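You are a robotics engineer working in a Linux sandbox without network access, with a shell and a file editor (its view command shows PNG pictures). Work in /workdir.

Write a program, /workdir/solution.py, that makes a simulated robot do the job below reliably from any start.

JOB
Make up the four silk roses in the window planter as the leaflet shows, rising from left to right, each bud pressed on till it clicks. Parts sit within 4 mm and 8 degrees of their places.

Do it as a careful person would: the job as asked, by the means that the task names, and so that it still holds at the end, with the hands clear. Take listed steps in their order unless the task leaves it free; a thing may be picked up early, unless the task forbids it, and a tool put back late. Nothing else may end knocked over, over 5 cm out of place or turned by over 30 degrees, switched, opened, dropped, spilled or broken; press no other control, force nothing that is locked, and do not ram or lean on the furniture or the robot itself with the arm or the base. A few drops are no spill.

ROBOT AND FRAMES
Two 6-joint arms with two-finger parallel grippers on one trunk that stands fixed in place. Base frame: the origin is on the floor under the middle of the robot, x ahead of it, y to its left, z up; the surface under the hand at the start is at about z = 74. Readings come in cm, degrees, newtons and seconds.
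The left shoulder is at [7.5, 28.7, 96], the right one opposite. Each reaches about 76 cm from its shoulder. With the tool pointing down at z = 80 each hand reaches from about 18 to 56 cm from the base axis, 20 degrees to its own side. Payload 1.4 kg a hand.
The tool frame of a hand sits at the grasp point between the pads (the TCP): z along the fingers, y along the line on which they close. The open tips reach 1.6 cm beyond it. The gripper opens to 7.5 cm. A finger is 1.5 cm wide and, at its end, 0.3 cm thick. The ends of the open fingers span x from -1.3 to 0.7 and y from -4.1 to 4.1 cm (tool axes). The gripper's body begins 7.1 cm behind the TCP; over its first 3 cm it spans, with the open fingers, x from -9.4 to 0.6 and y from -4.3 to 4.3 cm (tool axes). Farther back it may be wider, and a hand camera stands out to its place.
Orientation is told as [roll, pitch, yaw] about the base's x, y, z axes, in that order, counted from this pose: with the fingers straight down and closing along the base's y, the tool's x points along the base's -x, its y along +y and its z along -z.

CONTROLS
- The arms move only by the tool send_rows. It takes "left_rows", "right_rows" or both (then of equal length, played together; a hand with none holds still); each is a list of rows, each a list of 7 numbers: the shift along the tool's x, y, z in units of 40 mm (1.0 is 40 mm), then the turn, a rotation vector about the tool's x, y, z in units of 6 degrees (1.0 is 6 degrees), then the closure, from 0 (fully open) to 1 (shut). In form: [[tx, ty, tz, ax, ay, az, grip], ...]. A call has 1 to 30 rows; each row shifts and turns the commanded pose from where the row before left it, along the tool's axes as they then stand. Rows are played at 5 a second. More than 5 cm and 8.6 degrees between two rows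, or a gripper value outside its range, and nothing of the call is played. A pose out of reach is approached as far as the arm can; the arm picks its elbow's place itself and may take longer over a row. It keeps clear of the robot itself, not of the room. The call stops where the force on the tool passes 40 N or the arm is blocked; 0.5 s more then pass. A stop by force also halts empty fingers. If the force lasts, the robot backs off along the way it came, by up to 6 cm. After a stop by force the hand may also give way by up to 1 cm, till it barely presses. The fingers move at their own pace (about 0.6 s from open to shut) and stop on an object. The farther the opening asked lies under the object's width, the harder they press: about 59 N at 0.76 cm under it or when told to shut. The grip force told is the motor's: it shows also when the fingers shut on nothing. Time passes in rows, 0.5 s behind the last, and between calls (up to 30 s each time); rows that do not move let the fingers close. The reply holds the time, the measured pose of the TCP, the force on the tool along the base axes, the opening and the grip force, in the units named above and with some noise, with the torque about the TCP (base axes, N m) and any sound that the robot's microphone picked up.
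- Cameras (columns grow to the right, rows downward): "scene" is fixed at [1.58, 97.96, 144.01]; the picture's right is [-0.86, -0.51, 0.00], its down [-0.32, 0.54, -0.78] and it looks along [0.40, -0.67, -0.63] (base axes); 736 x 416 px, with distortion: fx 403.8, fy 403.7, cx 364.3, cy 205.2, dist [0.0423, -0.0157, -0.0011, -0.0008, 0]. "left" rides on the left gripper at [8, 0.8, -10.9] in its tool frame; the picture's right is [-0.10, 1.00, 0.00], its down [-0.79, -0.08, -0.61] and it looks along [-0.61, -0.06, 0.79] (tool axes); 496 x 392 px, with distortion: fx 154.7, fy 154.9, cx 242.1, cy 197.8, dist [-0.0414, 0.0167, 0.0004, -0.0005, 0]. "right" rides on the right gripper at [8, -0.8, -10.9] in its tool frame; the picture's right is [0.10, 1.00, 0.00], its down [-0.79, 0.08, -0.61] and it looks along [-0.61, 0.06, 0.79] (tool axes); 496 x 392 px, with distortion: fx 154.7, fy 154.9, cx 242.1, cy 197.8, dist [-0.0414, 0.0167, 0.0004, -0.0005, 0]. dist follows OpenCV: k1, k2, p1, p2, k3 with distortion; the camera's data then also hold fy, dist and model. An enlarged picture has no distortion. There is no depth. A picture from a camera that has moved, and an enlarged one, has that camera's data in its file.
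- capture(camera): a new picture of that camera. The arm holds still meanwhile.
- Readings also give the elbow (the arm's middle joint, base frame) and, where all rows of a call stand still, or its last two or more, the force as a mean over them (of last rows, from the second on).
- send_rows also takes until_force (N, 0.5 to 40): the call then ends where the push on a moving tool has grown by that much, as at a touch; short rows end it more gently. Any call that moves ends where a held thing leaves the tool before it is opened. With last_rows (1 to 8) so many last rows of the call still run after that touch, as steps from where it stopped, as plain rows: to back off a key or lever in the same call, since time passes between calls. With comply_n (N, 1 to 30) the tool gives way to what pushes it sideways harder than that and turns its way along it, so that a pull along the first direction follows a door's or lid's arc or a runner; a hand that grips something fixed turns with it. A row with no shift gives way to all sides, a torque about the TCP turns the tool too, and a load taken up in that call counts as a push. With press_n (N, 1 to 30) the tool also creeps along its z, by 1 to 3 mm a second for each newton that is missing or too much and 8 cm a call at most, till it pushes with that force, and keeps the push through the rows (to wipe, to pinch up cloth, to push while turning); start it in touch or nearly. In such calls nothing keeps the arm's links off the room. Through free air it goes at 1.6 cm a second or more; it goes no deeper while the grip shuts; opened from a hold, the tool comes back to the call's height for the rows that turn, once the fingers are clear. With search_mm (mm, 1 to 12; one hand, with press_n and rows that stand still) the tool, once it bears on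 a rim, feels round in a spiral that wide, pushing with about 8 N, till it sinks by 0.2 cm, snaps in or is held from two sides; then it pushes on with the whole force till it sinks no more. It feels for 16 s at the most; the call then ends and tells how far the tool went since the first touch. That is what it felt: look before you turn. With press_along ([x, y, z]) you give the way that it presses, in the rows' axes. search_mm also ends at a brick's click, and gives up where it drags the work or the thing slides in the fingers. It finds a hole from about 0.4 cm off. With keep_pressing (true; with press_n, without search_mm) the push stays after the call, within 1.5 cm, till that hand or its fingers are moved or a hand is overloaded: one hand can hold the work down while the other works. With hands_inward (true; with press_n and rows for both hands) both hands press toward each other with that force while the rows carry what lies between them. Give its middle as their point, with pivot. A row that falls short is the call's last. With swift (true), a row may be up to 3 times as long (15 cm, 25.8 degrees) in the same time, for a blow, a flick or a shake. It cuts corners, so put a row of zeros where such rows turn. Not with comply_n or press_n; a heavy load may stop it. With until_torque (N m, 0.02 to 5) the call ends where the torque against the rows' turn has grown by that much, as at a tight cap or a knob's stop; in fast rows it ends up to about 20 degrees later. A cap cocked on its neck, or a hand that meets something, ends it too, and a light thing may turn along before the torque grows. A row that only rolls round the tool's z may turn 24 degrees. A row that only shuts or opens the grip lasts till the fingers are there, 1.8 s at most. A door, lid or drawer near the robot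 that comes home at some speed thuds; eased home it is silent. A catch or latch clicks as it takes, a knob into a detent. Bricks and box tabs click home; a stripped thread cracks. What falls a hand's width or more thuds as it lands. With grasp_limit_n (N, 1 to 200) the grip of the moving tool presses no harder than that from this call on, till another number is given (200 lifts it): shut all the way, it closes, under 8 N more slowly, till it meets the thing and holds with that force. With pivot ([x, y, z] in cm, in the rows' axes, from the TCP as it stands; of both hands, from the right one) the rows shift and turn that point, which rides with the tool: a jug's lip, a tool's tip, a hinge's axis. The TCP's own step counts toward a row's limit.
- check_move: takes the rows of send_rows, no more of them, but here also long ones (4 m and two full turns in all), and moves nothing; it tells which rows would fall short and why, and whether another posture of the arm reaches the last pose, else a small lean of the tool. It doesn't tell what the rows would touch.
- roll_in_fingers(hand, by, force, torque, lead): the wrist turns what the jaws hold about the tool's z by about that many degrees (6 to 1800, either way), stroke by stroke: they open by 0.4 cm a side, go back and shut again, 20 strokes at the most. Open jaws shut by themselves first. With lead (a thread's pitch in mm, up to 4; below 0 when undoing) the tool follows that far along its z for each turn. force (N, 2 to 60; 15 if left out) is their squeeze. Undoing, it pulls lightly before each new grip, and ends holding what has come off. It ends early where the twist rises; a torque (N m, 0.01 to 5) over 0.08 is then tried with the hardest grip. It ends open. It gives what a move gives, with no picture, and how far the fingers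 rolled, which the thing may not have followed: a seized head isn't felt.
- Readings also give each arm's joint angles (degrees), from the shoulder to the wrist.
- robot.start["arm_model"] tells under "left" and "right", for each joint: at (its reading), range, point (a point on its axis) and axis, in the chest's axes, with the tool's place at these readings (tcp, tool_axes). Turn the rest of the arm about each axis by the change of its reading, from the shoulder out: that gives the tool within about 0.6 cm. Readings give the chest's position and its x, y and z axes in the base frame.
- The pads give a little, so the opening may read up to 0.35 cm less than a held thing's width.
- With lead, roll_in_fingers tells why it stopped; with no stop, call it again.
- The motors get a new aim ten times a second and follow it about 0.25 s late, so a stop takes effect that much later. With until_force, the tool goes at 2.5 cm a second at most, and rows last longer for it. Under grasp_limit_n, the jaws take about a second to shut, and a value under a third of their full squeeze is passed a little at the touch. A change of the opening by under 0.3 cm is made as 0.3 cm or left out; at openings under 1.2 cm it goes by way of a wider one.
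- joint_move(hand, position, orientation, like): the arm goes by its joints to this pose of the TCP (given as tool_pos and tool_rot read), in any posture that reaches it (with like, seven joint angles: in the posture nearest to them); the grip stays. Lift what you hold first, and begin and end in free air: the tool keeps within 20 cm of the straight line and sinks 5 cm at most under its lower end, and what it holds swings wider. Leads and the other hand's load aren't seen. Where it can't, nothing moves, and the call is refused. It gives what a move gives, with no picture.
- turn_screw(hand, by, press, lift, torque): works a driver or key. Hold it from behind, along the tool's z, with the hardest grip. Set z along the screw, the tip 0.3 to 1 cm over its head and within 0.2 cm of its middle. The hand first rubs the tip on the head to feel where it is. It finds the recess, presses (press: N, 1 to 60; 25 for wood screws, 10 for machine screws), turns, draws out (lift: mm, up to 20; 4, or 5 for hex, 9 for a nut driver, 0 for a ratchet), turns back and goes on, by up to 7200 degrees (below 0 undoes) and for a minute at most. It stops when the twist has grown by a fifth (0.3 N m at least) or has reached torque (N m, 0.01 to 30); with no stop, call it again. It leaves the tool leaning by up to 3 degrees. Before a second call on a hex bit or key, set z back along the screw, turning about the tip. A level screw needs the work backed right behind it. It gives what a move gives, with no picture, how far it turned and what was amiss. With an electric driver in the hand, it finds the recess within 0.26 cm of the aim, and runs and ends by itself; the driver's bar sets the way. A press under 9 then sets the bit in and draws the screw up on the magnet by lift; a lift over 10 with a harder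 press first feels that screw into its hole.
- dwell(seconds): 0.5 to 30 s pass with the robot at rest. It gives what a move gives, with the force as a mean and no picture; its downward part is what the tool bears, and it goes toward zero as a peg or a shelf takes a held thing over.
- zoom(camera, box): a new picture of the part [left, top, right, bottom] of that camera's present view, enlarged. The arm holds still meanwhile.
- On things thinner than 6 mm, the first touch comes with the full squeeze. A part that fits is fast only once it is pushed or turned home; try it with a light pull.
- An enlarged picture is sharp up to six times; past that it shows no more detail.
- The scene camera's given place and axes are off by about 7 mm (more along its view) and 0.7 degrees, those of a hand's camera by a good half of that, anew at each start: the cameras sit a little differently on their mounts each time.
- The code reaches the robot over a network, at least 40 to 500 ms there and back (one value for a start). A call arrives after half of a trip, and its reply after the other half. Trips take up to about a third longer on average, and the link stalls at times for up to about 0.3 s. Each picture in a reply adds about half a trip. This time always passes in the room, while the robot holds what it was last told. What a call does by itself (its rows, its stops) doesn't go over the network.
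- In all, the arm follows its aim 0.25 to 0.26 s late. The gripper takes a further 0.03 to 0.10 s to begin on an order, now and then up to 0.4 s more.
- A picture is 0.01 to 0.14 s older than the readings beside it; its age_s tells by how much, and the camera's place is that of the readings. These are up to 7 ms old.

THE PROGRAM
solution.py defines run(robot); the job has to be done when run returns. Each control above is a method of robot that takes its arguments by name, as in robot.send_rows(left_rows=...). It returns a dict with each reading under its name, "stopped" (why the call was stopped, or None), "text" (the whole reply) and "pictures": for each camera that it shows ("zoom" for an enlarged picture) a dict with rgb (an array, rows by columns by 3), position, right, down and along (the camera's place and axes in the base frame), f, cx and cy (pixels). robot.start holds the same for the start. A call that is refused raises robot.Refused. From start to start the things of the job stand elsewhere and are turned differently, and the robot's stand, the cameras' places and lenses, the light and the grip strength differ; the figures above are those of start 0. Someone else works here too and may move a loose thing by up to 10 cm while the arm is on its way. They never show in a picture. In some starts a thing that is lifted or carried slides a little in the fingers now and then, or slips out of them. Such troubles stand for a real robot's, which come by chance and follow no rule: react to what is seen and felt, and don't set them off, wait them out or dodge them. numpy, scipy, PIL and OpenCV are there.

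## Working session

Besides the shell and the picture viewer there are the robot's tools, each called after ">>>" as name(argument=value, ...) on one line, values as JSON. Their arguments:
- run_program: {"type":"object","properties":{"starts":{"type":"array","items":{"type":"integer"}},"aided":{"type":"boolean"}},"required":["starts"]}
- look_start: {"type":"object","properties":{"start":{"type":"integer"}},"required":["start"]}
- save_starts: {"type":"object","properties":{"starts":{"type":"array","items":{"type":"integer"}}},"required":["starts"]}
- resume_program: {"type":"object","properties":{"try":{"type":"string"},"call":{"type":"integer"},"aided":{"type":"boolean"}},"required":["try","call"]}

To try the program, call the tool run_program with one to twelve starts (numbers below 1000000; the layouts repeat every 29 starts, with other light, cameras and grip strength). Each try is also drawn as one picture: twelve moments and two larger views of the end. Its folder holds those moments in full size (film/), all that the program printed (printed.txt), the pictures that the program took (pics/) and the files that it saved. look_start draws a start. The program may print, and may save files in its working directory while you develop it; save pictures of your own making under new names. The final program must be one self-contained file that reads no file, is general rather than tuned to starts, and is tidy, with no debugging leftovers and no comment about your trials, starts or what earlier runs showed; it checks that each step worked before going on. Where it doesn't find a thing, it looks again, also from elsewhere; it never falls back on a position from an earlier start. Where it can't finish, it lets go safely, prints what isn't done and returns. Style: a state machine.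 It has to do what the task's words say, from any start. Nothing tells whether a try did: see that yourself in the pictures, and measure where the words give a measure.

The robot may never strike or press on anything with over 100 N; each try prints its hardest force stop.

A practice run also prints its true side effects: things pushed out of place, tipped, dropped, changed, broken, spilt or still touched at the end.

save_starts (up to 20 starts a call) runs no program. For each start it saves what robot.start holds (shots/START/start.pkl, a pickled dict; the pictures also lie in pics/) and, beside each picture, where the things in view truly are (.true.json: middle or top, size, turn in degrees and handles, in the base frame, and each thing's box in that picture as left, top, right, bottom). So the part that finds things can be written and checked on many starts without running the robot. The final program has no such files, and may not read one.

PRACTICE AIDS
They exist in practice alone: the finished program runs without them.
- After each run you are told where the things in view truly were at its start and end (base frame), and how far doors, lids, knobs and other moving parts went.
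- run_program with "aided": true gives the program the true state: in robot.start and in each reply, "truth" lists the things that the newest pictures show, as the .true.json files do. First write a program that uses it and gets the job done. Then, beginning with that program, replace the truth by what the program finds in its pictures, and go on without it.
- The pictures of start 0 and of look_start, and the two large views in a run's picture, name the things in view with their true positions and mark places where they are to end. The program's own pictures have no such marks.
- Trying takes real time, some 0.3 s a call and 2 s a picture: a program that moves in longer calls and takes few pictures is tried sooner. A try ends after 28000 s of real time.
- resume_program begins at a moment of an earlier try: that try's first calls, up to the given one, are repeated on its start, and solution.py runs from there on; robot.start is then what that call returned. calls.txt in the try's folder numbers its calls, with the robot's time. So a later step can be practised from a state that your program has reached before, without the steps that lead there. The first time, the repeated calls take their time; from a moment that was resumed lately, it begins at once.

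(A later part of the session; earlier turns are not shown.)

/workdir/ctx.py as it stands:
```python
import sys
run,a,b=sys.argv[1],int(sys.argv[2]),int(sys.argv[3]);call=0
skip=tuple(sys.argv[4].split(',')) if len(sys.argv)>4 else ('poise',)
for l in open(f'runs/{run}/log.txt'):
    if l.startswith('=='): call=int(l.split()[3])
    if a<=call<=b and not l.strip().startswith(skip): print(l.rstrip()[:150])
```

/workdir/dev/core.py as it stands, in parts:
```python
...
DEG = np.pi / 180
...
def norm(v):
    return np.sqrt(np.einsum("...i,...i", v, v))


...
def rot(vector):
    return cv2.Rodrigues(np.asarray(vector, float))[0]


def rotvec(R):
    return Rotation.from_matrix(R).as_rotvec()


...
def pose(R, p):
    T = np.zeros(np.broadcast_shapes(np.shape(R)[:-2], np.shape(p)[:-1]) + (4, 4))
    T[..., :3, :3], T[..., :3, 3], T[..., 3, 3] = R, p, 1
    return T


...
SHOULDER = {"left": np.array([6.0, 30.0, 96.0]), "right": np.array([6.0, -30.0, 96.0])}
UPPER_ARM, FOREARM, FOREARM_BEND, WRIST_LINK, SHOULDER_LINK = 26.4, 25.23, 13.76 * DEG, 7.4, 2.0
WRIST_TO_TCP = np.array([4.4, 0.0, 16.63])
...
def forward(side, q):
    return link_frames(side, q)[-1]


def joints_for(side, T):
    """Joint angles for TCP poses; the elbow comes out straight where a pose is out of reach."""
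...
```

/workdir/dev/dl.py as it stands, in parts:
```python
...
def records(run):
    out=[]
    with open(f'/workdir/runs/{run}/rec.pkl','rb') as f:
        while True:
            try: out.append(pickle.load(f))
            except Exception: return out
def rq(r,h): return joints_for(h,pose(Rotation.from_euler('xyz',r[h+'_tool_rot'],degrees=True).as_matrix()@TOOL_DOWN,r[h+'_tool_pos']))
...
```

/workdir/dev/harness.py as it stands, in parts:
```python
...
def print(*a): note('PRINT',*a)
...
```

```bash
cd /workdir && python ctx.py 017_start39 600 930 poise,planter,viewp,best,closer,see,pair,measure,confirm,left_,STOP,hold,offset,aim,at,gripped,thread,tremble,down | grep -vE "^== (PICK|CARRY|AIM|THREAD|RELEASE|CHECK|RECOVER|PRESS|SET)" | cut -c1-140; grep -h "^twist" runs/017*/log.txt | awk '{printf "%s ", $6}'
```

```text
carry True [55.9  -0.75 92.89] [0. 0. 1.] [30.27 38.36 68.16 27.5   0.05 -0.29]
sits [-0.01  0.05  0.05] [ 0.36 -0.88 -1.42]
== CHOOSE call 619 t 1213 cpu 96 done 16
choose yellow bud [ 39.37 -16.48  77.  ] tilt 0.00 left 2.99
carry True [52.53 23.01 87.59] [0. 0. 1.] [ -8.82  19.69 102.41  18.41  -0.6   -0.85]
press 6 [ 0.1  -0.19 -0.32] [1.  0.7 7.3] 3.02
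press 9 [-0.11 -0.2  -0.42] [-0.5  0.4 10.2] 3.02
press 12 [-0.16 -0.16 -0.55] [-0.2  0.2 12.3] 3.02
press 15 [-0.26 -0.18 -0.68] [-0.8 -0.4 14.8] 3.02
SOUND heard: snap
press 18 [-0.48 -0.1  -0.97] [ 0.2  0.6 19. ] 3.02
== STRAIGHTEN call 649 t 1280 cpu 98 done 16
twist <0.94 19.6/20.2 d0.13 #388> 1.31 [ 0.  0.  1.  0.  0.  0.  1. 18. 26. 26.  3.  1.  0.  0.  0.  0.  0.  0.]
sits [-0.01 -0.04  0.17] None
== CHOOSE call 656 t 1284 cpu 99 done 17
choose pink bud [ 31.97 -30.28  75.29] tilt 94.66 right 13.98
carry False [31.74  5.56 75.83] [ 0.81 -0.59  0.  ] [ 68.08  62.65  74.24  52.15  35.18 -74.38]
PRINT set_down: the pink bud has not stayed as it was set down
== SEARCH call 680 t 1353 cpu 127 done 17
found pink bud [34.38  4.3  75.58] 89.65 <0.76 6.0/12.0 10.4/12.1 9.5/12.4 11.7/12.2 d0.02 #403>
== CHOOSE call 689 t 1380 cpu 130 done 17
choose pink bud [34.38  4.3  75.58] tilt 89.65 right 13.49
carry True [53.65 15.09 89.59] [0. 0. 1.] [42.48 47.96 66.07  5.34 -4.03 -4.71]
press 6 [-0.08  0.22 -0.42] [-0.6  0.1  7. ] 3.02
l
PRINT press: the right arm was stopped: stopped in row 5 (right hand): the arm was blocked; the commanded pose is now the measured one
carry True [53.65 15.09 89.59] [0. 0. 1.] [ 45.73  43.72  85.61 -23.25   9.63   1.21]
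press 6 [-0.07  0.06 -0.48] [1.2 0.7 6.9] 3.02
PRINT press: the right arm was stopped: stopped in row 5 (right hand): the arm was blocked; the commanded pose is now the measured one
carry True [53.65 15.09 89.59] [0. 0. 1.] [ 45.44  43.42  85.44 -22.27   8.74   2.03]
PRINT thread: the pink bud is caught 1.1 cm above its seat
carry False [34.64 -5.56 75.56] [-0.81  0.59  0.  ] [ 58.53  37.8  110.11  30.33  13.72 -86.55]
== CHOOSE call 780 t 1605 cpu 157 done 17
choose red bud [ 46.34 -11.32  75.82] tilt 0.00 left 3.22
carry True [54.77  7.17 91.59] [0. 0. 1.] [-26.16  36.7   65.98  41.48  -4.68  -5.32]
press 6 [-0.03  0.29 -0.35] [ 1.7 -0.2  6.3] 3.06
press 9 [-0.03  0.32 -0.45] [-0.4  0.5  8.4] 3.06
press 12 [-0.07  0.34 -0.58] [ 3.  -1.9 13.2] 3.06
press 15 [-0.28  0.41 -0.75] [ 0.2  0.7 15.1] 3.06
SOUND heard: snap
press 18 [-0.19  0.4  -0.94] [ 0.7  0.8 17.8] 3.06
== STRAIGHTEN call 814 t 1680 cpu 159 done 17
twist <0.93 20.7/21.8 d0.13 #464> 1.75 [ 1.  0.  0.  0.  0.  0.  1. 11. 25. 26.  2.  1.  0.  0.  0.  0.  0.  0.]
sits [-0.08 -0.08  0.29] None
== CHOOSE call 821 t 1686 cpu 160 done 18
choose violet bud [ 39.02 -22.67  77.06] tilt 0.00 right 8.79
carry False [46.48  0.   74.  ] [0. 0. 1.] [ 32.96  40.89 106.33  -8.92 -13.2  -11.29]
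== CHOOSE call 839 t 1725 cpu 163 done 18
choose violet bud [46.81 -0.11 76.12] tilt 0.53 right 8.73
carry False [46.48  0.   74.  ] [0. 0. 1.] [ 33.07  40.9  106.56  -9.04 -13.82 -14.94]
== CHOOSE call 856 t 1753 cpu 166 done 18
choose violet bud [46.8  -0.17 76.09] tilt 0.05 right 8.73
carry True [55.9  -0.75 93.59] [0. 0. 1.] [30.15 40.23 59.65 36.36 -0.35 -0.25]
press 6 [ 0.17  0.03 -0.38] [3.5 2.7 7.2] 3.05
press 9 [ 0.1  -0.09 -0.57] [-0.7  0.2  8.5] 3.05
press 12 [-0.12 -0.25 -0.74] [ 0.   0.1 12. ] 3.05
PRINT press: the right arm was stopped: stopped in row 3 (right hand): the arm was blocked; the commanded pose is now the measured one
carry True [55.9  -0.75 93.59] [0. 0. 1.] [30.11 38.01 64.27 32.14 -0.63 -0.59]
press 6 [ 0.24  0.32 -0.58] [3.2 1.6 8.6] 3.05
press 9 [ 0.28  0.17 -0.7 ] [0.2 0.7 9.4] 3.05
press 12 [ 0.18  0.11 -0.94] [-3.5 -2.5 10.7] 3.05
PRINT press: the right arm was stopped: stopped in row 3 (right hand): the arm was blocked; the commanded pose is now the measured one
carry True [55.9  -0.75 93.59] [0. 0. 1.] [30.09 38.83 62.48 33.81 -0.82 -0.86]
press 6 [ 0.28  0.16 -0.46] [2.9 1.5 7.8] 3.05
press 9 [ 0.23  0.35 -0.66] [-3.1 -2.1 10. ] 3.05
press 12 [ 0.09  0.32 -0.87] [-1.1 -0.5 11.7] 3.05
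SOUND heard: snap
PRINT press: the right arm was stopped: stopped in row 3 (right hand): the arm was blocked; the commanded pose is now the measured one
0.31 -0.21 -7.49 -0.29 -0.14 -0.19 -0.85 -0.29 0.06 -0.03 -0.40 0.35 -1.17 -0.15 1.19 6.40 0.08 -2.15 0.57 -0.32 -0.66 0.27 -0.56 -0.57 -0.18 10.99 0.57 1.31 1.75 0.10 0.55 -0.55 1.57 0.34 1.56 -2.31 1.86 1.48 -0.75 -0.25 -0.71 -1.23 
```

View /workdir/runs/017_start39/film.png

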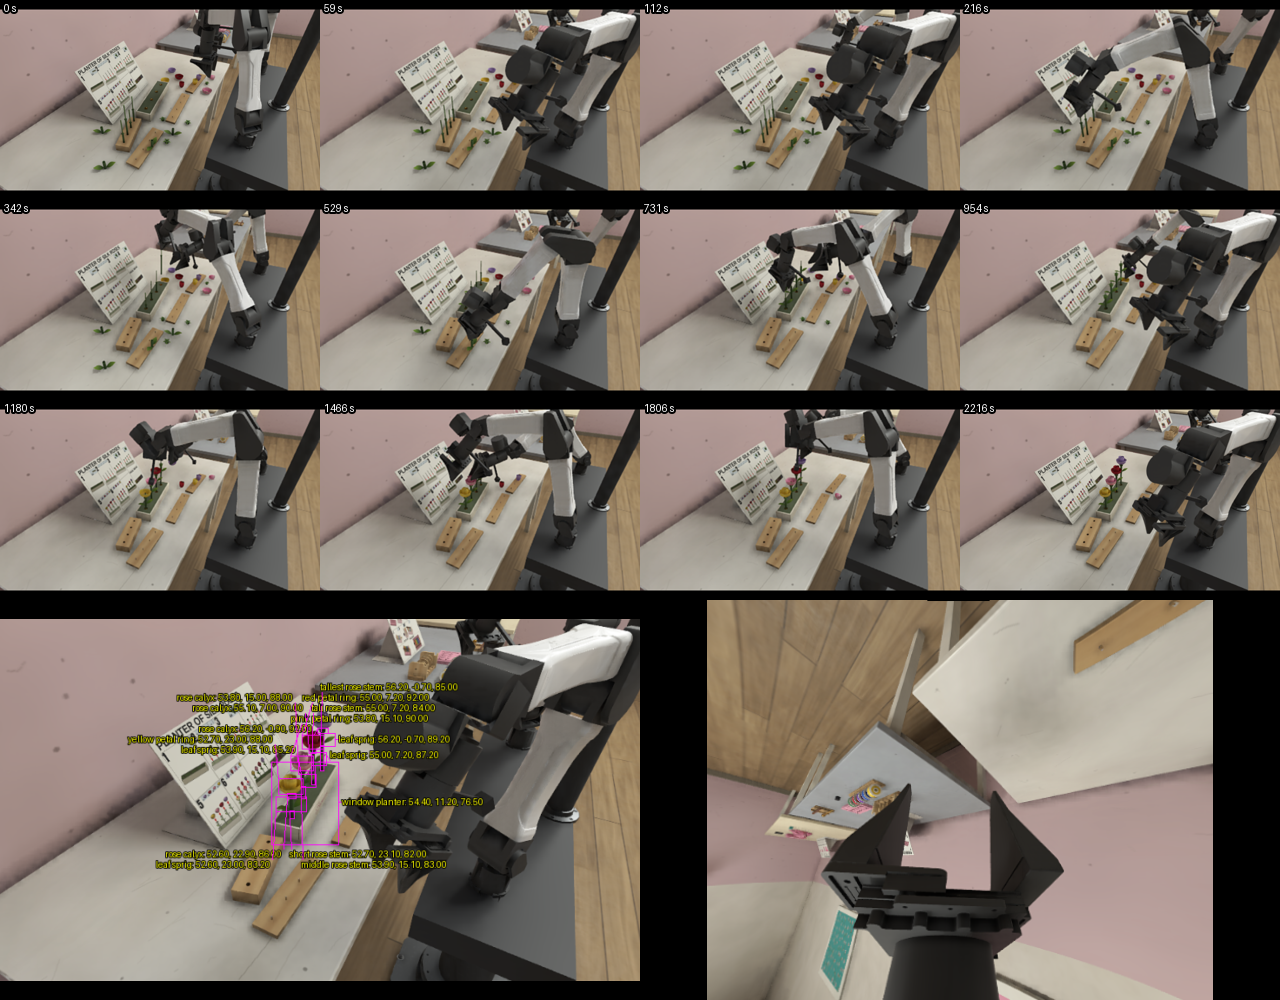

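```bash
cd /workdir/dev && cat > t_blk.py <<'E'
from dl import *
for run in sorted(glob.glob('../runs/017*'))+sorted(glob.glob('../runs/016*')):
    run=run.split('/')[-1];out=[]
    R=records(run);T={h:forward(h,rq(R[0][2],h)) for h in SHOULDER}
    for n,(name,kw,r) in enumerate(R):
        if name!='send_rows': continue
        h='left' if 'left_rows' in kw else 'right';rows=kw[h+'_rows']
        if r['stopped']: rows=rows[:int(r['stopped'].split('row ')[1].split()[0])]
        for row in rows:
            row=np.array(row);T[h]=T[h]@pose(rot(row[3:6]*6*DEG),row[:3]*4)
        q=rq(r,h);M=forward(h,q);blk='blocked' in str(r['stopped'])
        if blk or 'snap' in str(r.get('heard')):
            print(run[9:],n,h[0],'BLK' if blk else 'ok ',((joints_for(h,T[h])-q)/DEG).round(1),'pos',norm((T[h]-M)[:3,3]).round(1),'ang',(norm(rotvec(T[h][:3,:3].T@M[:3,:3]))/DEG).round(1),'Fz',r[h+'_ft_force'][2],'lever',norm(M[:2,:3]@(WRIST_TO_TCP+(WRIST_LINK+.8)*Z)).round(1))
        if r['stopped'] or 'out of reach' in r['text']: T[h]=M
E
python t_blk.py | sort -k3,3 -s | awk '{print}' | cut -c1-110 > /tmp/blk.txt; grep BLK /tmp/blk.txt; grep ok /tmp/blk.txt | sed 's/\[ */[/' | sort -k11,11n | tail -14;  grep ok /tmp/blk.txt | sed 's/.*Fz //' | awk '{print $1}' | sort -n | tr '\n' ' '
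```

```text
39 725 r BLK [ 0.3  4.   4.  13.3 -0.2  0.4] pos 13.1 ang 21.3 Fz 0.1 lever 22.9
39 745 r BLK [-0.1  4.6  2.9 12.8 -1.2 -0. ] pos 12.4 ang 20.3 Fz 0.1 lever 22.9
39 884 r BLK [ 0.   5.5  5.7 11.8 -0.3  0.7] pos 12.9 ang 23.0 Fz 0.7 lever 14.9
39 907 r BLK [-0.   6.6  3.9 13.  -0.3  0.3] pos 12.9 ang 23.5 Fz 1.6 lever 14.9
39 930 r BLK [ 0.1  6.4  4.6 13.1 -0.5  0.2] pos 13.3 ang 24.1 Fz 0.4 lever 15.1
39 964 r BLK [-0.1  5.6  0.6 11.   0.6 -0.5] pos 10.6 ang 17.2 Fz 0.4 lever 20.0
39 984 r BLK [ 0.1  4.5  2.8 10.7 -0.4  0. ] pos 11.2 ang 18.0 Fz 1.2 lever 20.1
39 1011 r BLK [-0.1  4.3  2.4 11.9 -0.4  0.1] pos 11.0 ang 18.6 Fz 0.1 lever 20.2
39 648 l ok  [0.2  6.   4.4 12.2  0.1  0.9] pos 11.6 ang 22.6 Fz 19.0 lever 11.4
39 813 l ok  [-0.1  6.7  4.2 11.9  1.   0.8] pos 11.7 ang 22.8 Fz 17.8 lever 10.8
41 671 l ok  [-0.3  5.   3.5  9.9  0.4  0.7] pos 8.8 ang 18.5 Fz 16.5 lever 8.9
41 707 l ok  [0.  5.1 3.5 8.  0.1 0.8] pos 7.8 ang 16.7 Fz 17.8 lever 7.6
41 741 l ok  [0.2  4.7  4.2 10.8 -0.6  0.8] pos 9.2 ang 19.7 Fz 17.8 lever 10.2
41 774 l ok  [0.1 4.7 4.3 9.8 3.1 0.7] pos 8.8 ang 19.2 Fz 17.8 lever 10.4
42 713 l ok  [0.3  5.9  3.2 11.4 -0.6  0.8] pos 10.1 ang 20.4 Fz 16.9 lever 10.2
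42 767 l ok  [0.2  5.8  3.2 10.9 -0.7  0.8] pos 9.6 ang 19.8 Fz 17.4 lever 9.8
42 799 l ok  [0.2  5.8  3.7 10.  -1.4  0.7] pos 9.5 ang 19.3 Fz 17.5 lever 9.9
42 833 l ok  [0.1  5.7  4.  10.7  0.3  0.6] pos 10.0 ang 20.4 Fz 15.9 lever 10.2
43 1014 l ok  [-0.5  5.9  4.2  7.6  1.6 -0. ] pos 9.1 ang 17.7 Fz 18.2 lever 8.0
43 1101 l ok  [-0.2  5.   4.9 11.   1.6  0. ] pos 10.3 ang 21.0 Fz 17.3 lever 11.3
43 1135 l ok  [-0.3  4.6  4.8 11.6  1.5  0.2] pos 9.9 ang 21.1 Fz 18.2 lever 11.8
43 1170 l ok  [-0.4  3.8  5.1 10.8 -0.   0.2] pos 9.1 ang 19.7 Fz 16.2 lever 11.3
13.0 13.1 13.4 13.5 14.5 14.6 15.1 15.3 15.4 15.5 15.6 15.7 15.9 16.1 16.2 16.2 16.3 16.3 16.4 16.5 16.5 16.5 16.7 16.8 16.8 16.9 17.0 17.0 17.1 17.1 17.2 17.2 17.3 17.3 17.3 17.4 17.5 17.5 17.5 17.5 17.7 17.7 17.8 17.8 17.8 17.8 17.8 17.9 17.9 18.0 18.1 18.1 18.1 18.1 18.2 18.2 18.2 18.3 18.5 18.7 18.7 18.8 18.9 19.0 19.0 19.2 19.3 
```

```bash
cd /workdir && ls && wc -l src/*.py && cat src/80_job.py
```

```text
build.sh
ctx.py
dev
fm.py
mont.py
pics
resume.py
runs
shots
show.py
solution.py
src
start0
summ.py
    21 src/00_head.py
   240 src/10_geom.py
   143 src/20_view.py
   264 src/25_shapes.py
   144 src/30_calib.py
   420 src/50_world.py
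   152 src/60_arm.py
   274 src/70_plan.py
   466 src/80_job.py
  2124 total
# ---------------------------------------------------------------------------------------------
# The job, as a state machine
# ---------------------------------------------------------------------------------------------

# Postures (degrees) that show the whole table and move every joint widely.
SURVEY_POSTURES = {
    "left": [(40, 15, 80, 65, 20, 35), (55, 25, 70, 65, 15, 80), (60, 10, 85, 75, 0, 0), (35, 30, 60, 80, 5, -35),
             (45, 20, 80, 50, -15, -40), (70, -10, 120, 65, 35, -70), (20, -20, 130, 20, -20, -65),
             (-15, 25, 90, 30, 40, -75), (-45, 20, 80, 70, -35, -85), (-30, -5, 95, 80, -20, -40),
             (-55, 15, 90, 75, -40, 85), (0, -20, 120, 55, 25, 80), (-20, 5, 120, 35, 0, -20),
             (30, 0, 125, 45, 10, 55)],
    "right": [(-70, -15, 125, 80, -40, 80), (-25, 10, 85, 70, 0, 0), (-45, -15, 115, 60, -25, -80),
              (-15, 0, 95, 75, -30, -25), (30, -15, 125, 20, -25, -80), (30, 30, 60, 65, -40, -90),
              (40, 35, 65, 75, 35, -70), (60, -20, 125, 75, 25, -60), (55, 5, 95, 70, 40, 85),
              (45, 5, 110, 15, 30, 75), (35, 30, 65, 75, -5, 75), (20, 40, 85, 35, 0, 0), (0, 15, 115, 35, -10, -30)]}
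PARKED = {"left": np.r_[60 * DEG, TUCKED], "right": np.r_[-40 * DEG, TUCKED]}
TRAVEL_PACE = 3.0
HOLD_SPREAD = [0.06, 0.1, 0.06, 0.15, 0.15, 0.15]
SLIP_SPREAD = [0.2, 0.2, 0.2, 0.25, 0.25, 0.25]
HOLD_SLIPS = np.radians(list(itertools.product((0, 18, -18, 36, -36), (0, 24, -24))))     # tilts and spins in the jaws
PATIENCE = 14                            # setbacks over one part, after which the job is given up


class State(Enum):
    SURVEY = auto()
    CHOOSE = auto()
    SEARCH = auto()
    PICK = auto()
    CARRY = auto()
    SET_DOWN = auto()
    AIM = auto()
    THREAD = auto()
    PRESS = auto()
    STRAIGHTEN = auto()
    RELEASE = auto()
    CHECK = auto()
    RECOVER = auto()
    FINISH = auto()
    DONE = auto()


FITTING = {State.CARRY, State.AIM, State.THREAD, State.PRESS, State.STRAIGHTEN, State.RELEASE, State.CHECK}


class Job:
    """Each state is the method of that name, which returns the next state. A Trouble leads to RECOVER."""

    def __init__(self, robot):
        self.robot, self.arms = robot, [Arm(robot, side) for side in SHOULDER]
        self.arms[0].other, self.arms[1].other = self.arms[::-1]
        self.world = World()
        self.planner = Planner(self.world, self.arms)
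        self.state, self.failed = State.SURVEY, None
        self.arm, self.rose = self.arms[0], 0
        self.part = self.grasp = self.target = None
        self.early = False               # whether the part is only being brought into the open
        self.trail = None                # where the part in work was last known to be
        self.poor_views = []             # places from which the other hand has watched in vain
        self.poor_grasps = []            # poses of the hand in which it has failed to take a part
        self.setbacks = np.zeros(4, int)                            # for each rose, since it last got a part

    def run(self):
        while self.state is not State.DONE:
            checkpoint(self)  #DEV
            try:
                self.state = getattr(self, self.state.name.lower())()
            except (Trouble, self.robot.Refused) as trouble:
                print(f"{self.state.name.lower()}: {trouble}")
                self.setbacks[self.rose] += 1
                self.failed = self.failed if self.state is State.RECOVER else self.state
                excess = self.setbacks[self.rose] - PATIENCE
                self.state = State.RECOVER if excess < 5 else State.FINISH if excess < 8 else State.DONE
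        undone = [str(part) for part in self.world.parts if part.rose is None]
        print(f"Not fitted: {', '.join(undone)}." if undone else "All four roses are made up.")

    def open_steps(self):
        """Rose and pattern of each part that is still to be fitted in the leaflet's present step."""
        counts = [len(self.world.rose(rose)) for rose in range(4)]
        return [(rose, part) for rose, part in enumerate(self.world.parts[4 * min(counts):][:4])
                if counts[rose] == min(counts)]

    def lost(self):
        return [part for part in self.world.parts if part.T is None and part is not self.arm.part]

    def mouth(self):
        return self.world.mouth(self.rose, self.part.shape)[:3, 3]

    # Moves and looks

    def travel(self, arm, q):
        if abs(q - arm.q).max() > DEG:
            path = self.planner.route(arm, q) if self.world.mapped else np.linspace(arm.q, q, 20)[1:]
            if path is None:
                raise Trouble(f"the {arm.side} arm has no free way")
            arm.follow(path, TRAVEL_PACE)

    def park(self, arm):
        self.travel(arm, PARKED[arm.side])

    def approach(self, arm, tool):
        """Travels to a pose of the hand, once the other arm has made way."""
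        if self.planner.in_the_way(arm, tool):
            self.park(arm.other)
        self.travel(arm, arm.model.joints(tool))

    def go_to_see(self, arms, point, distance, slope, tried, **options):
        """Brings one of the arms to where it sees the point well, and returns that arm."""
        for _ in range(4):
            choices = [(*self.planner.viewpoint(arm, point, distance, slope, tried, **options), arm) for arm in arms]
            cost, tool, arm = min(choices, key=lambda choice: choice[0])
            if cost < np.inf:
                arm.closure, eye = 0, (tool @ arm.model.camera_in_tool())[:3, 3]
                note('viewpoint', arm.side, cost, eye - point)  #DEV
                if arm.other in arms and self.planner.in_the_way(arm, tool):
                    self.park(arm.other)
                if (path := self.planner.route(arm, arm.model.joints(tool))) is not None:
                    arm.follow(path, TRAVEL_PACE)
                    return arm
                tried = [*tried, eye, eye]
        raise Trouble("there is no place to look from")

    def watch_rose(self, tool):
        """Lets the other hand watch the rose from the side, past the fingers of the working hand at this pose."""
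        arm, shape, point = self.arm, self.part.shape, self.mouth() + Z
        half, own_sight = shape.grip_width / 2, unit((point - (tool @ arm.model.camera_in_tool())[:3, 3])[:2])
        fingers = [Block(tool, [-1.3, y, -3], [0.6, y + 0.5, 1.6]) for y in (-half - 0.5, half)]

        def drawback(eyes):
            hidden = sum(finger.crossed(eyes[:, None], transform(tool @ arm.hold, shape.marrow)) for finger in fingers)
            alike = (unit((point - eyes)[:, :2]) @ own_sight) ** 2
            return 4 * hidden.mean(1) ** 2 + 1.2 * alike / (1.01 - alike)

        self.go_to_see([arm.other], point, 20, 28 * DEG, self.poor_views, drawback=drawback,
                       but=[self.part, *self.world.rose(self.rose)], other_tool=np.array([tool, arm.tool]))

    def look_around(self, spot, radius):
        """Views of the table around the spot, from four sides."""
        spot, views = np.r_[spot[:2], TABLE_Z + 3], []
        for _ in range(4):
            arm = self.go_to_see([arm for arm in self.arms if not arm.part], spot, 14 + 0.7 * radius, 50 * DEG,
                                 tried=[view.eye for view in views])
            views.append(arm.look(spot + lathe([(radius, -3), (radius, 3)]), 0))
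        return views

    def tour(self):
        """Views of the whole table; after a setback, from other places than before."""
        views, turn = [], np.eye(6)[0] * 7 * np.sin(2 * self.setbacks[self.rose])
        for arm in self.arms:
            self.park(arm.other)
            arm.closure = 0
            for q in np.radians(SURVEY_POSTURES[arm.side] + turn):
                if not self.world.mapped or self.planner.gaps(arm, arm.model.tool(q), FULL_OPEN).min() > 2:
                    self.travel(arm, q)
                    views += [arm.zoom(box) for box in WIDE_BOXES]
        return views

    def find_lost(self, views):
        """Looks for the lost parts in the views, and again from nearby wherever their colours show."""
        self.world.find_parts(views, self.lost())
        for colour in {part.colour for part in self.lost()}:
            for spot in self.world.unexplained(views, colour)[:2]:
                if any(part.colour == colour for part in self.lost()):
                    note('closer', colour, spot)  #DEV
                    self.world.find_parts(views + self.look_around(spot, 8), self.lost(), least=0.45)

    def see_hold(self, views):
        """Measures how the part sits in the fingers, from the hand's own view and any others."""
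        arm, part = self.arm, self.part
        views = [self.world.clean(view, transform(arm.held, part.shape.marrow), [part.colour]) for view in views]
        hold, tool = arm.hold, arm.tool
        best = locate(part.shape.pieces(part.colour, hold), tool, views[0], HOLD_SPREAD[:3])
        for tilt, spin in HOLD_SLIPS if best.agreement < 0.75 else ():
            slipped = turned(about(1, tilt), 0.8 * Z) @ arm.hold @ spun(spin)
            fit = fit_outline(part.shape.pieces(part.colour, slipped), tool, views[:1], SLIP_SPREAD, 0.8, 9)
            if fit.merit > 1.3 * best.merit:
                best, hold = fit, inverse(tool) @ fit.T @ slipped
                note('slipped', tilt / DEG, spin / DEG, fit)  #DEV
        T = measure(part.shape.pieces(part.colour, hold), arm.tool, views, HOLD_SPREAD)
        if T is None:
            raise Trouble(f"the {part} doesn't show in the hand")
        note('hold', rotvec((inverse(arm.tool) @ T @ hold @ inverse(arm.hold))[:3, :3]) / DEG, 'at', transform(inverse(arm.tool) @ T @ hold, part.shape.grip_heights[0] * Z), arm.opening)  #DEV
        arm.hold = inverse(arm.tool) @ T @ hold

    def see_planter(self, arm):
        return self.world.confirm_planter(arm.look(transform(self.world.planter.T, SOCKETS), 3))

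    def let_go(self, lift):
        arm, tool = self.arm, self.arm.tool
        self.part.T, arm.part = arm.held, None
        self.trail = self.part.middle
        arm.relax()
        arm.open(self.part.shape.open_width)
        arm.rise(tool, lift)

    # States

    def survey(self):
        """Calibrates the arms and maps the table."""
        world, models, views = self.world, [arm.model for arm in self.arms], self.tour()
        agreeing, spots = calibrate_arms(models, views)
        note('agreeing', agreeing)  #DEV
        if agreeing < 200:
            raise Trouble("the pictures have too little in common")
        level = levelling(spots)
        for model in models:
            own = [view for view in views if view.model is model]
            model.move_world(level)
            balance_white(model, own)
            own[0].refresh()
            calibrate_fingers(model, [own[::2], own[1::2]])
        for view in views:
            view.refresh()
        world.find_leaflet(transform(level, spots))
        world.find_rack(views)
        world.find_planter(views)
        if not world.mapped:
            raise Trouble("the leaflet, the rack or the planter doesn't show")
        world.find_trays(views)
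        self.find_lost(views)
        world.find_room()
        return State.CHOOSE

    def choose(self):
        """Chooses the next part, the hand that takes it, and the grasp. A troublesome part waits for its fellows.

        Before the first stem goes in, parts that the roses would shut in are brought into the open.
        """
        world, steps = self.world, [step for step in self.open_steps() if self.setbacks[step[0]] < PATIENCE]
        if not steps:
            return State.FINISH
        early = [] if any(part.rose is not None for part in world.parts) else self.planner.shut_in()
        early = [(rose, part) for rose, part in early if self.setbacks[rose] < PATIENCE // 2]
        self.rose, pattern = min(early or steps, key=lambda step: self.setbacks[step[0]] // 4)
        self.early, parts = bool(early), [pattern] if early else world.loose_like(pattern, self.rose)
        if not parts:
            raise Trouble(f"no {pattern} is to be seen")
        cost, self.part, self.arm, self.grasp = self.planner.best_grasp(parts, self.rose, self.poor_grasps, self.early)
        note('choose', self.part, self.part.middle, 'tilt', angle_between(self.part.T[:3, 2], Z) / DEG, self.arm.side, cost)  #DEV
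        if cost == np.inf:
            self.trail, self.part.T = self.part.middle, None
            raise Trouble(f"no hand can take the {self.part}")
        return State.PICK

    def search(self):
        """Looks for the planter if it has been moved, and for lost parts: where they were, then everywhere."""
        world = self.world
        if not world.planter_sure:
            world.find_planter(self.look_around(world.planter.T[:3, 3], 24))
            if not world.planter_sure:
                raise Trouble("the planter doesn't show")
        if self.arm.part:
            return State.CARRY
        if self.lost() and self.trail is not None:
            self.find_lost(self.look_around(self.trail, 15))
        if self.lost():
            self.find_lost(self.tour())
        return State.CHOOSE

    def pick(self):
        """Comes down on the part, looking at it on the way, grips it and lifts it."""
        arm, part, shape, planned = self.arm, self.part, self.part.shape, self.part.T @ self.grasp
        lift = HOVER if self.world.perch(part) is None else shape.hover
        self.trail, self.poor_views, arm.clicked = part.middle, [], False
        self.poor_grasps.append(planned)

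        def grasp_in_sight():
            if not self.world.confirm(part, arm.look(transform(part.T, shape.skin), 1.5)):
                raise Trouble(f"the {part} is no longer where it was")
            return shifted(planned, transform(part.T @ self.grasp - planned, Z))

        arm.closure = 1 - shape.open_width / FULL_OPEN
        self.approach(arm, raised(planned, HOVER))
        if not self.see_planter(arm):
            raise Trouble("the planter is no longer where it was")
        tool = grasp_in_sight()
        for attempt, tolerance in enumerate((0.25, 0.35, 0.6)):
            arm.poise(raised(tool, 0.6 * HOVER), 0.2)
            arm.line(tool if attempt else grasp_in_sight(), 0.5)
            tool = grasp_in_sight()
            note('at grasp', (arm.tool - tool)[:3, 3])  #DEV
            if norm((tool - arm.tool)[:3, 3]) < tolerance:
                break
        else:
            raise Trouble(f"the hand doesn't get down to the {part}")
        arm.grip(shape.grip_force)
        note('gripped', arm.opening, (inverse(part.T @ self.grasp) @ arm.tool)[:3, 3])  #DEV
        if not arm.spans(shape):
            part.T = None
            raise Trouble(f"the fingers have missed the {part}")
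        arm.part, arm.hold, part.T = part, inverse(arm.tool) @ part.T, None
        arm.rise(arm.tool, lift)
        self.see_hold([arm.look(transform(arm.held, shape.skin), 1.5)])
        self.poor_grasps.pop()
        return State.CARRY

    def carry(self):
        """Brings the part over its rose, where the other hand watches, or else over a free spot."""
        arm, part, setbacks = self.arm, self.part, self.setbacks[self.rose]
        aside = self.early or len(self.poor_views) > 2 or setbacks >= PATIENCE
        self.target, final = self.planner.best_place(arm, self.rose, aside)
        note('carry', final, self.target[:3, 3], self.target[:3, 2], arm.model.joints(self.target @ inverse(arm.hold)) / DEG)  #DEV
        if not final:
            self.approach(arm, raised(self.target @ inverse(arm.hold), HOVER))
            return State.SET_DOWN
        hover = shifted(self.target, part.shape.hover * Z) @ inverse(arm.hold)
        rise = next((rise for rise in (6, 4, 2) if arm.model.slack(shifted(hover, rise * Z)) > 4 * DEG), 0.5)
        self.approach(arm, shifted(hover, rise * Z))
        if not self.see_planter(arm):
            raise Trouble("the planter is no longer where it was")
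        self.watch_rose(hover)
        arm.poise(hover, 0.3)
        return State.AIM

    def set_down(self):
        """Sets the part down on the table, by touch, and checks where it stands."""
        arm, part = self.arm, self.part
        arm.poise(shifted(self.target, 2 * Z) @ inverse(arm.hold), 0.3)
        for height in (-0.3, -0.6, -0.9, -1.3, -1.7, -2.2):
            lag = arm.lower(shifted(self.target, height * Z))
            note('down', height, lag, arm.force)  #DEV
            if lag > 0.9 or 0.45 < lag < 0.3 - height:
                break
        self.let_go(HOVER)
        if not self.world.confirm(part, arm.look(transform(part.T, part.shape.skin), 2.0)):
            raise Trouble(f"the {part} has not stayed as it was set down")
        self.setbacks[self.rose] += 1
        return State.CHOOSE

    def aim(self):
        """Lines the part up with its socket or stem, both seen in the same two pictures."""
        arm, part, world = self.arm, self.part, self.world
        for _ in range(4):
            points = np.vstack([transform(arm.held, part.shape.skin), self.mouth() - 3 * Z])
            views = [hand.look(points, 1.5) for hand in (arm, arm.other)]
            self.see_hold(views)
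            offset = world.rose_offset(self.rose, part, arm.held, views)
            if offset is None:
                raise Trouble(f"the place for the {part} doesn't show")
            seats, R = shifted(self.planner.seats(part, self.rose), offset), arm.held[:3, :3]
            self.target = seats[(seats[:, :3, 0] @ R[:, 0]).argmax()]
            if part.shape is not SPRIG:
                self.target[:3, :3] = swing(R[:, 2], Z) @ R
            hover = shifted(self.target, part.shape.hover * Z)
            shift, turn = norm((hover - arm.held)[:3, 3]), norm(rotvec(hover[:3, :3].T @ R))
            note('aim off', (hover - arm.held)[:3, 3], turn / DEG)  #DEV
            arm.poise(hover @ inverse(arm.hold), 0.09)
            if shift < 0.8 and turn < 5 * DEG:
                return State.THREAD
        raise Trouble(f"the {part} can't be lined up")

    def thread(self):
        """Lowers the part onto its seat in steps. Where it lags it is caught, and a tremble may free it."""
        arm, depth = self.arm, self.part.shape.depth
        for height in [*(h for h in depth - np.array([0.7, 1.3, 2.2, 4.2, 6.2]) if h > 0.2), -0.3]:
            goal = shifted(self.target, height * Z)
            lag = arm.lower(goal)
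            note('thread', height - depth, (arm.held - goal)[:3, 3], arm.force)  #DEV
            if min(lag, height + lag) > 0.45:
                lag = arm.lower(goal, settle=True)
                note(' tremble', (arm.held - goal)[:3, 3], arm.force)  #DEV
            if lag > 1.0:
                break
        if height + lag > 0.45:
            raise Trouble(f"the {self.part} is caught {height + lag:.1f} cm above its seat")
        return State.PRESS if self.part.shape is BUD else State.RELEASE

    def press(self):
        """Presses the bud down, harder and harder, till it clicks."""
        arm = self.arm
        arm.goal = arm.q
        for force in range(6, 31, 3):
            if not arm.clicked:
                arm.bear(-force * Z)
                note('press', force, (arm.held - self.target)[:3, 3], arm.force, arm.opening)  #DEV
        arm.bear(0 * Z)
        return State.STRAIGHTEN if arm.clicked else State.RELEASE

    def straighten(self):
        """Turns the finished rose by its bud till the leaves point as they should."""
        arm, sprig = self.arm, self.world.rose(self.rose)[1]
        for _ in range(3):
            views = [hand.look(transform(sprig.T, SPRIG.skin), 1.5) for hand in (arm, arm.other)]
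            twist = self.world.rose_twist(self.rose, views)
            if twist is None or abs(twist) < 3.5 * DEG:
                break
            tool = turned(about(2, -twist), arm.held[:3, 3]) @ arm.tool
            if arm.model.slack(shifted(tool, np.outer([0, BUD.hover], Z))).min() < 2 * DEG:
                break
            arm.line(tool, 0.5)
        return State.RELEASE

    def release(self):
        self.let_go(self.part.shape.hover)
        self.poor_views = []
        return State.CHECK

    def check(self):
        """Checks that the part sits where it should; if it doesn't, it counts as loose and is taken anew."""
        arm, part, world = self.arm, self.part, self.world
        part.T = seat = pose(self.target[:3, :3], self.planner.seats(part, self.rose)[0, :3, 3])
        if self.poor_views:
            self.watch_rose(arm.tool)
        points = transform(seat, part.shape.skin)
        views = [hand.look(np.vstack([points, seat[:3, 3] - 3 * Z, self.mouth()]), 1.5) for hand in (arm, arm.other)]
        offset = world.rose_offset(self.rose, part, seat, views)
        T = measure(above(part.pieces(), TABLE_Z + PLANTER_HEIGHT - seat[2, 3]), seat,
                    [world.clean(view, points, [part.colour], [part, *world.rose(self.rose)]) for view in views],
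                    [0.05, 0.05, 0.15, 0.15, 0.15, 0.15])
        note('sits', offset, None if T is None else rotvec(T[:3, :3] @ seat[:3, :3].T) / DEG)  #DEV
        if not (part.shape is BUD and arm.clicked):
            if offset is None or T is None:
                raise Trouble(f"the {part} doesn't show on its seat")
            turn = norm(rotvec(T[:3, :3] @ seat[:3, :3].T) * [1, 1, part.shape is SPRIG])
            if part.shape is BUD or norm(offset) > 0.6 or turn > 7 * DEG:
                part.T = T
                self.setbacks[self.rose] += 1
                return State.CHOOSE
        part.rose, self.setbacks[self.rose], self.trail = self.rose, 0, None
        return State.CHOOSE

    def recover(self):
        """Takes stock after a setback, lifts the hand clear, and goes on from what is known."""
        arm, part, world = self.arm, self.part, self.world
        given_up = self.setbacks[self.rose] >= PATIENCE
        if self.failed is State.SURVEY:
            return State.DONE if self.setbacks[self.rose] > 2 else State.SURVEY
        on_rose = self.failed in FITTING and norm(arm.held[:2, 3] - self.mouth()[:2]) < 2.5
        self.poor_views.append(arm.other.model.camera(arm.other.q)[:3, 3])
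        if arm.part:
            arm.grip(part.shape.grip_force)
            if arm.opening < 0.15:
                self.trail, arm.part = arm.held[:3, 3], None
        if arm.part and on_rose and arm.clicked:
            return State.RELEASE
        if part and not arm.part:
            arm.open(max(part.shape.open_width, arm.opening))
        arm.relax()
        if self.failed is State.PICK:
            arm.rise(arm.tool, self.trail[2] + part.shape.height / 2 + HOVER - arm.tool[2, 3])
        elif on_rose or self.failed is State.SET_DOWN:
            arm.rise(arm.tool, (self.target - arm.held)[2, 3] + max(part.shape.hover, 3))
        if on_rose and not arm.part:
            if len(self.poor_views) < 4:
                return State.CHECK
            part.T = None
        planter_there = world.planter_sure and all(self.see_planter(hand) for hand in self.arms)
        if not given_up and (not planter_there or self.lost()):
            return State.SEARCH
        return State.CARRY if arm.part else State.CHOOSE

    def finish(self):
        """Parks the arms. Anything still held is first brought as low as it goes, and let go there."""
        arm = self.arm
        if arm.part:
            tools = shifted(arm.tool, np.arange(0, -40, -0.5)[:, None] * Z)
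            room = np.c_[self.planner.gaps(arm, tools, arm.opening), arm.model.slack(tools) / (6 * DEG),
                         self.world.clearance(transform(tools @ arm.hold, arm.part.shape.marrow))].min(1)
            arm.line(tools[(room[1:] < 0.3).argmax()])
            self.let_go(HOVER)
        self.park(arm.other)
        self.park(arm)
        return State.DONE


def run(robot):
    Job(robot).run()
```

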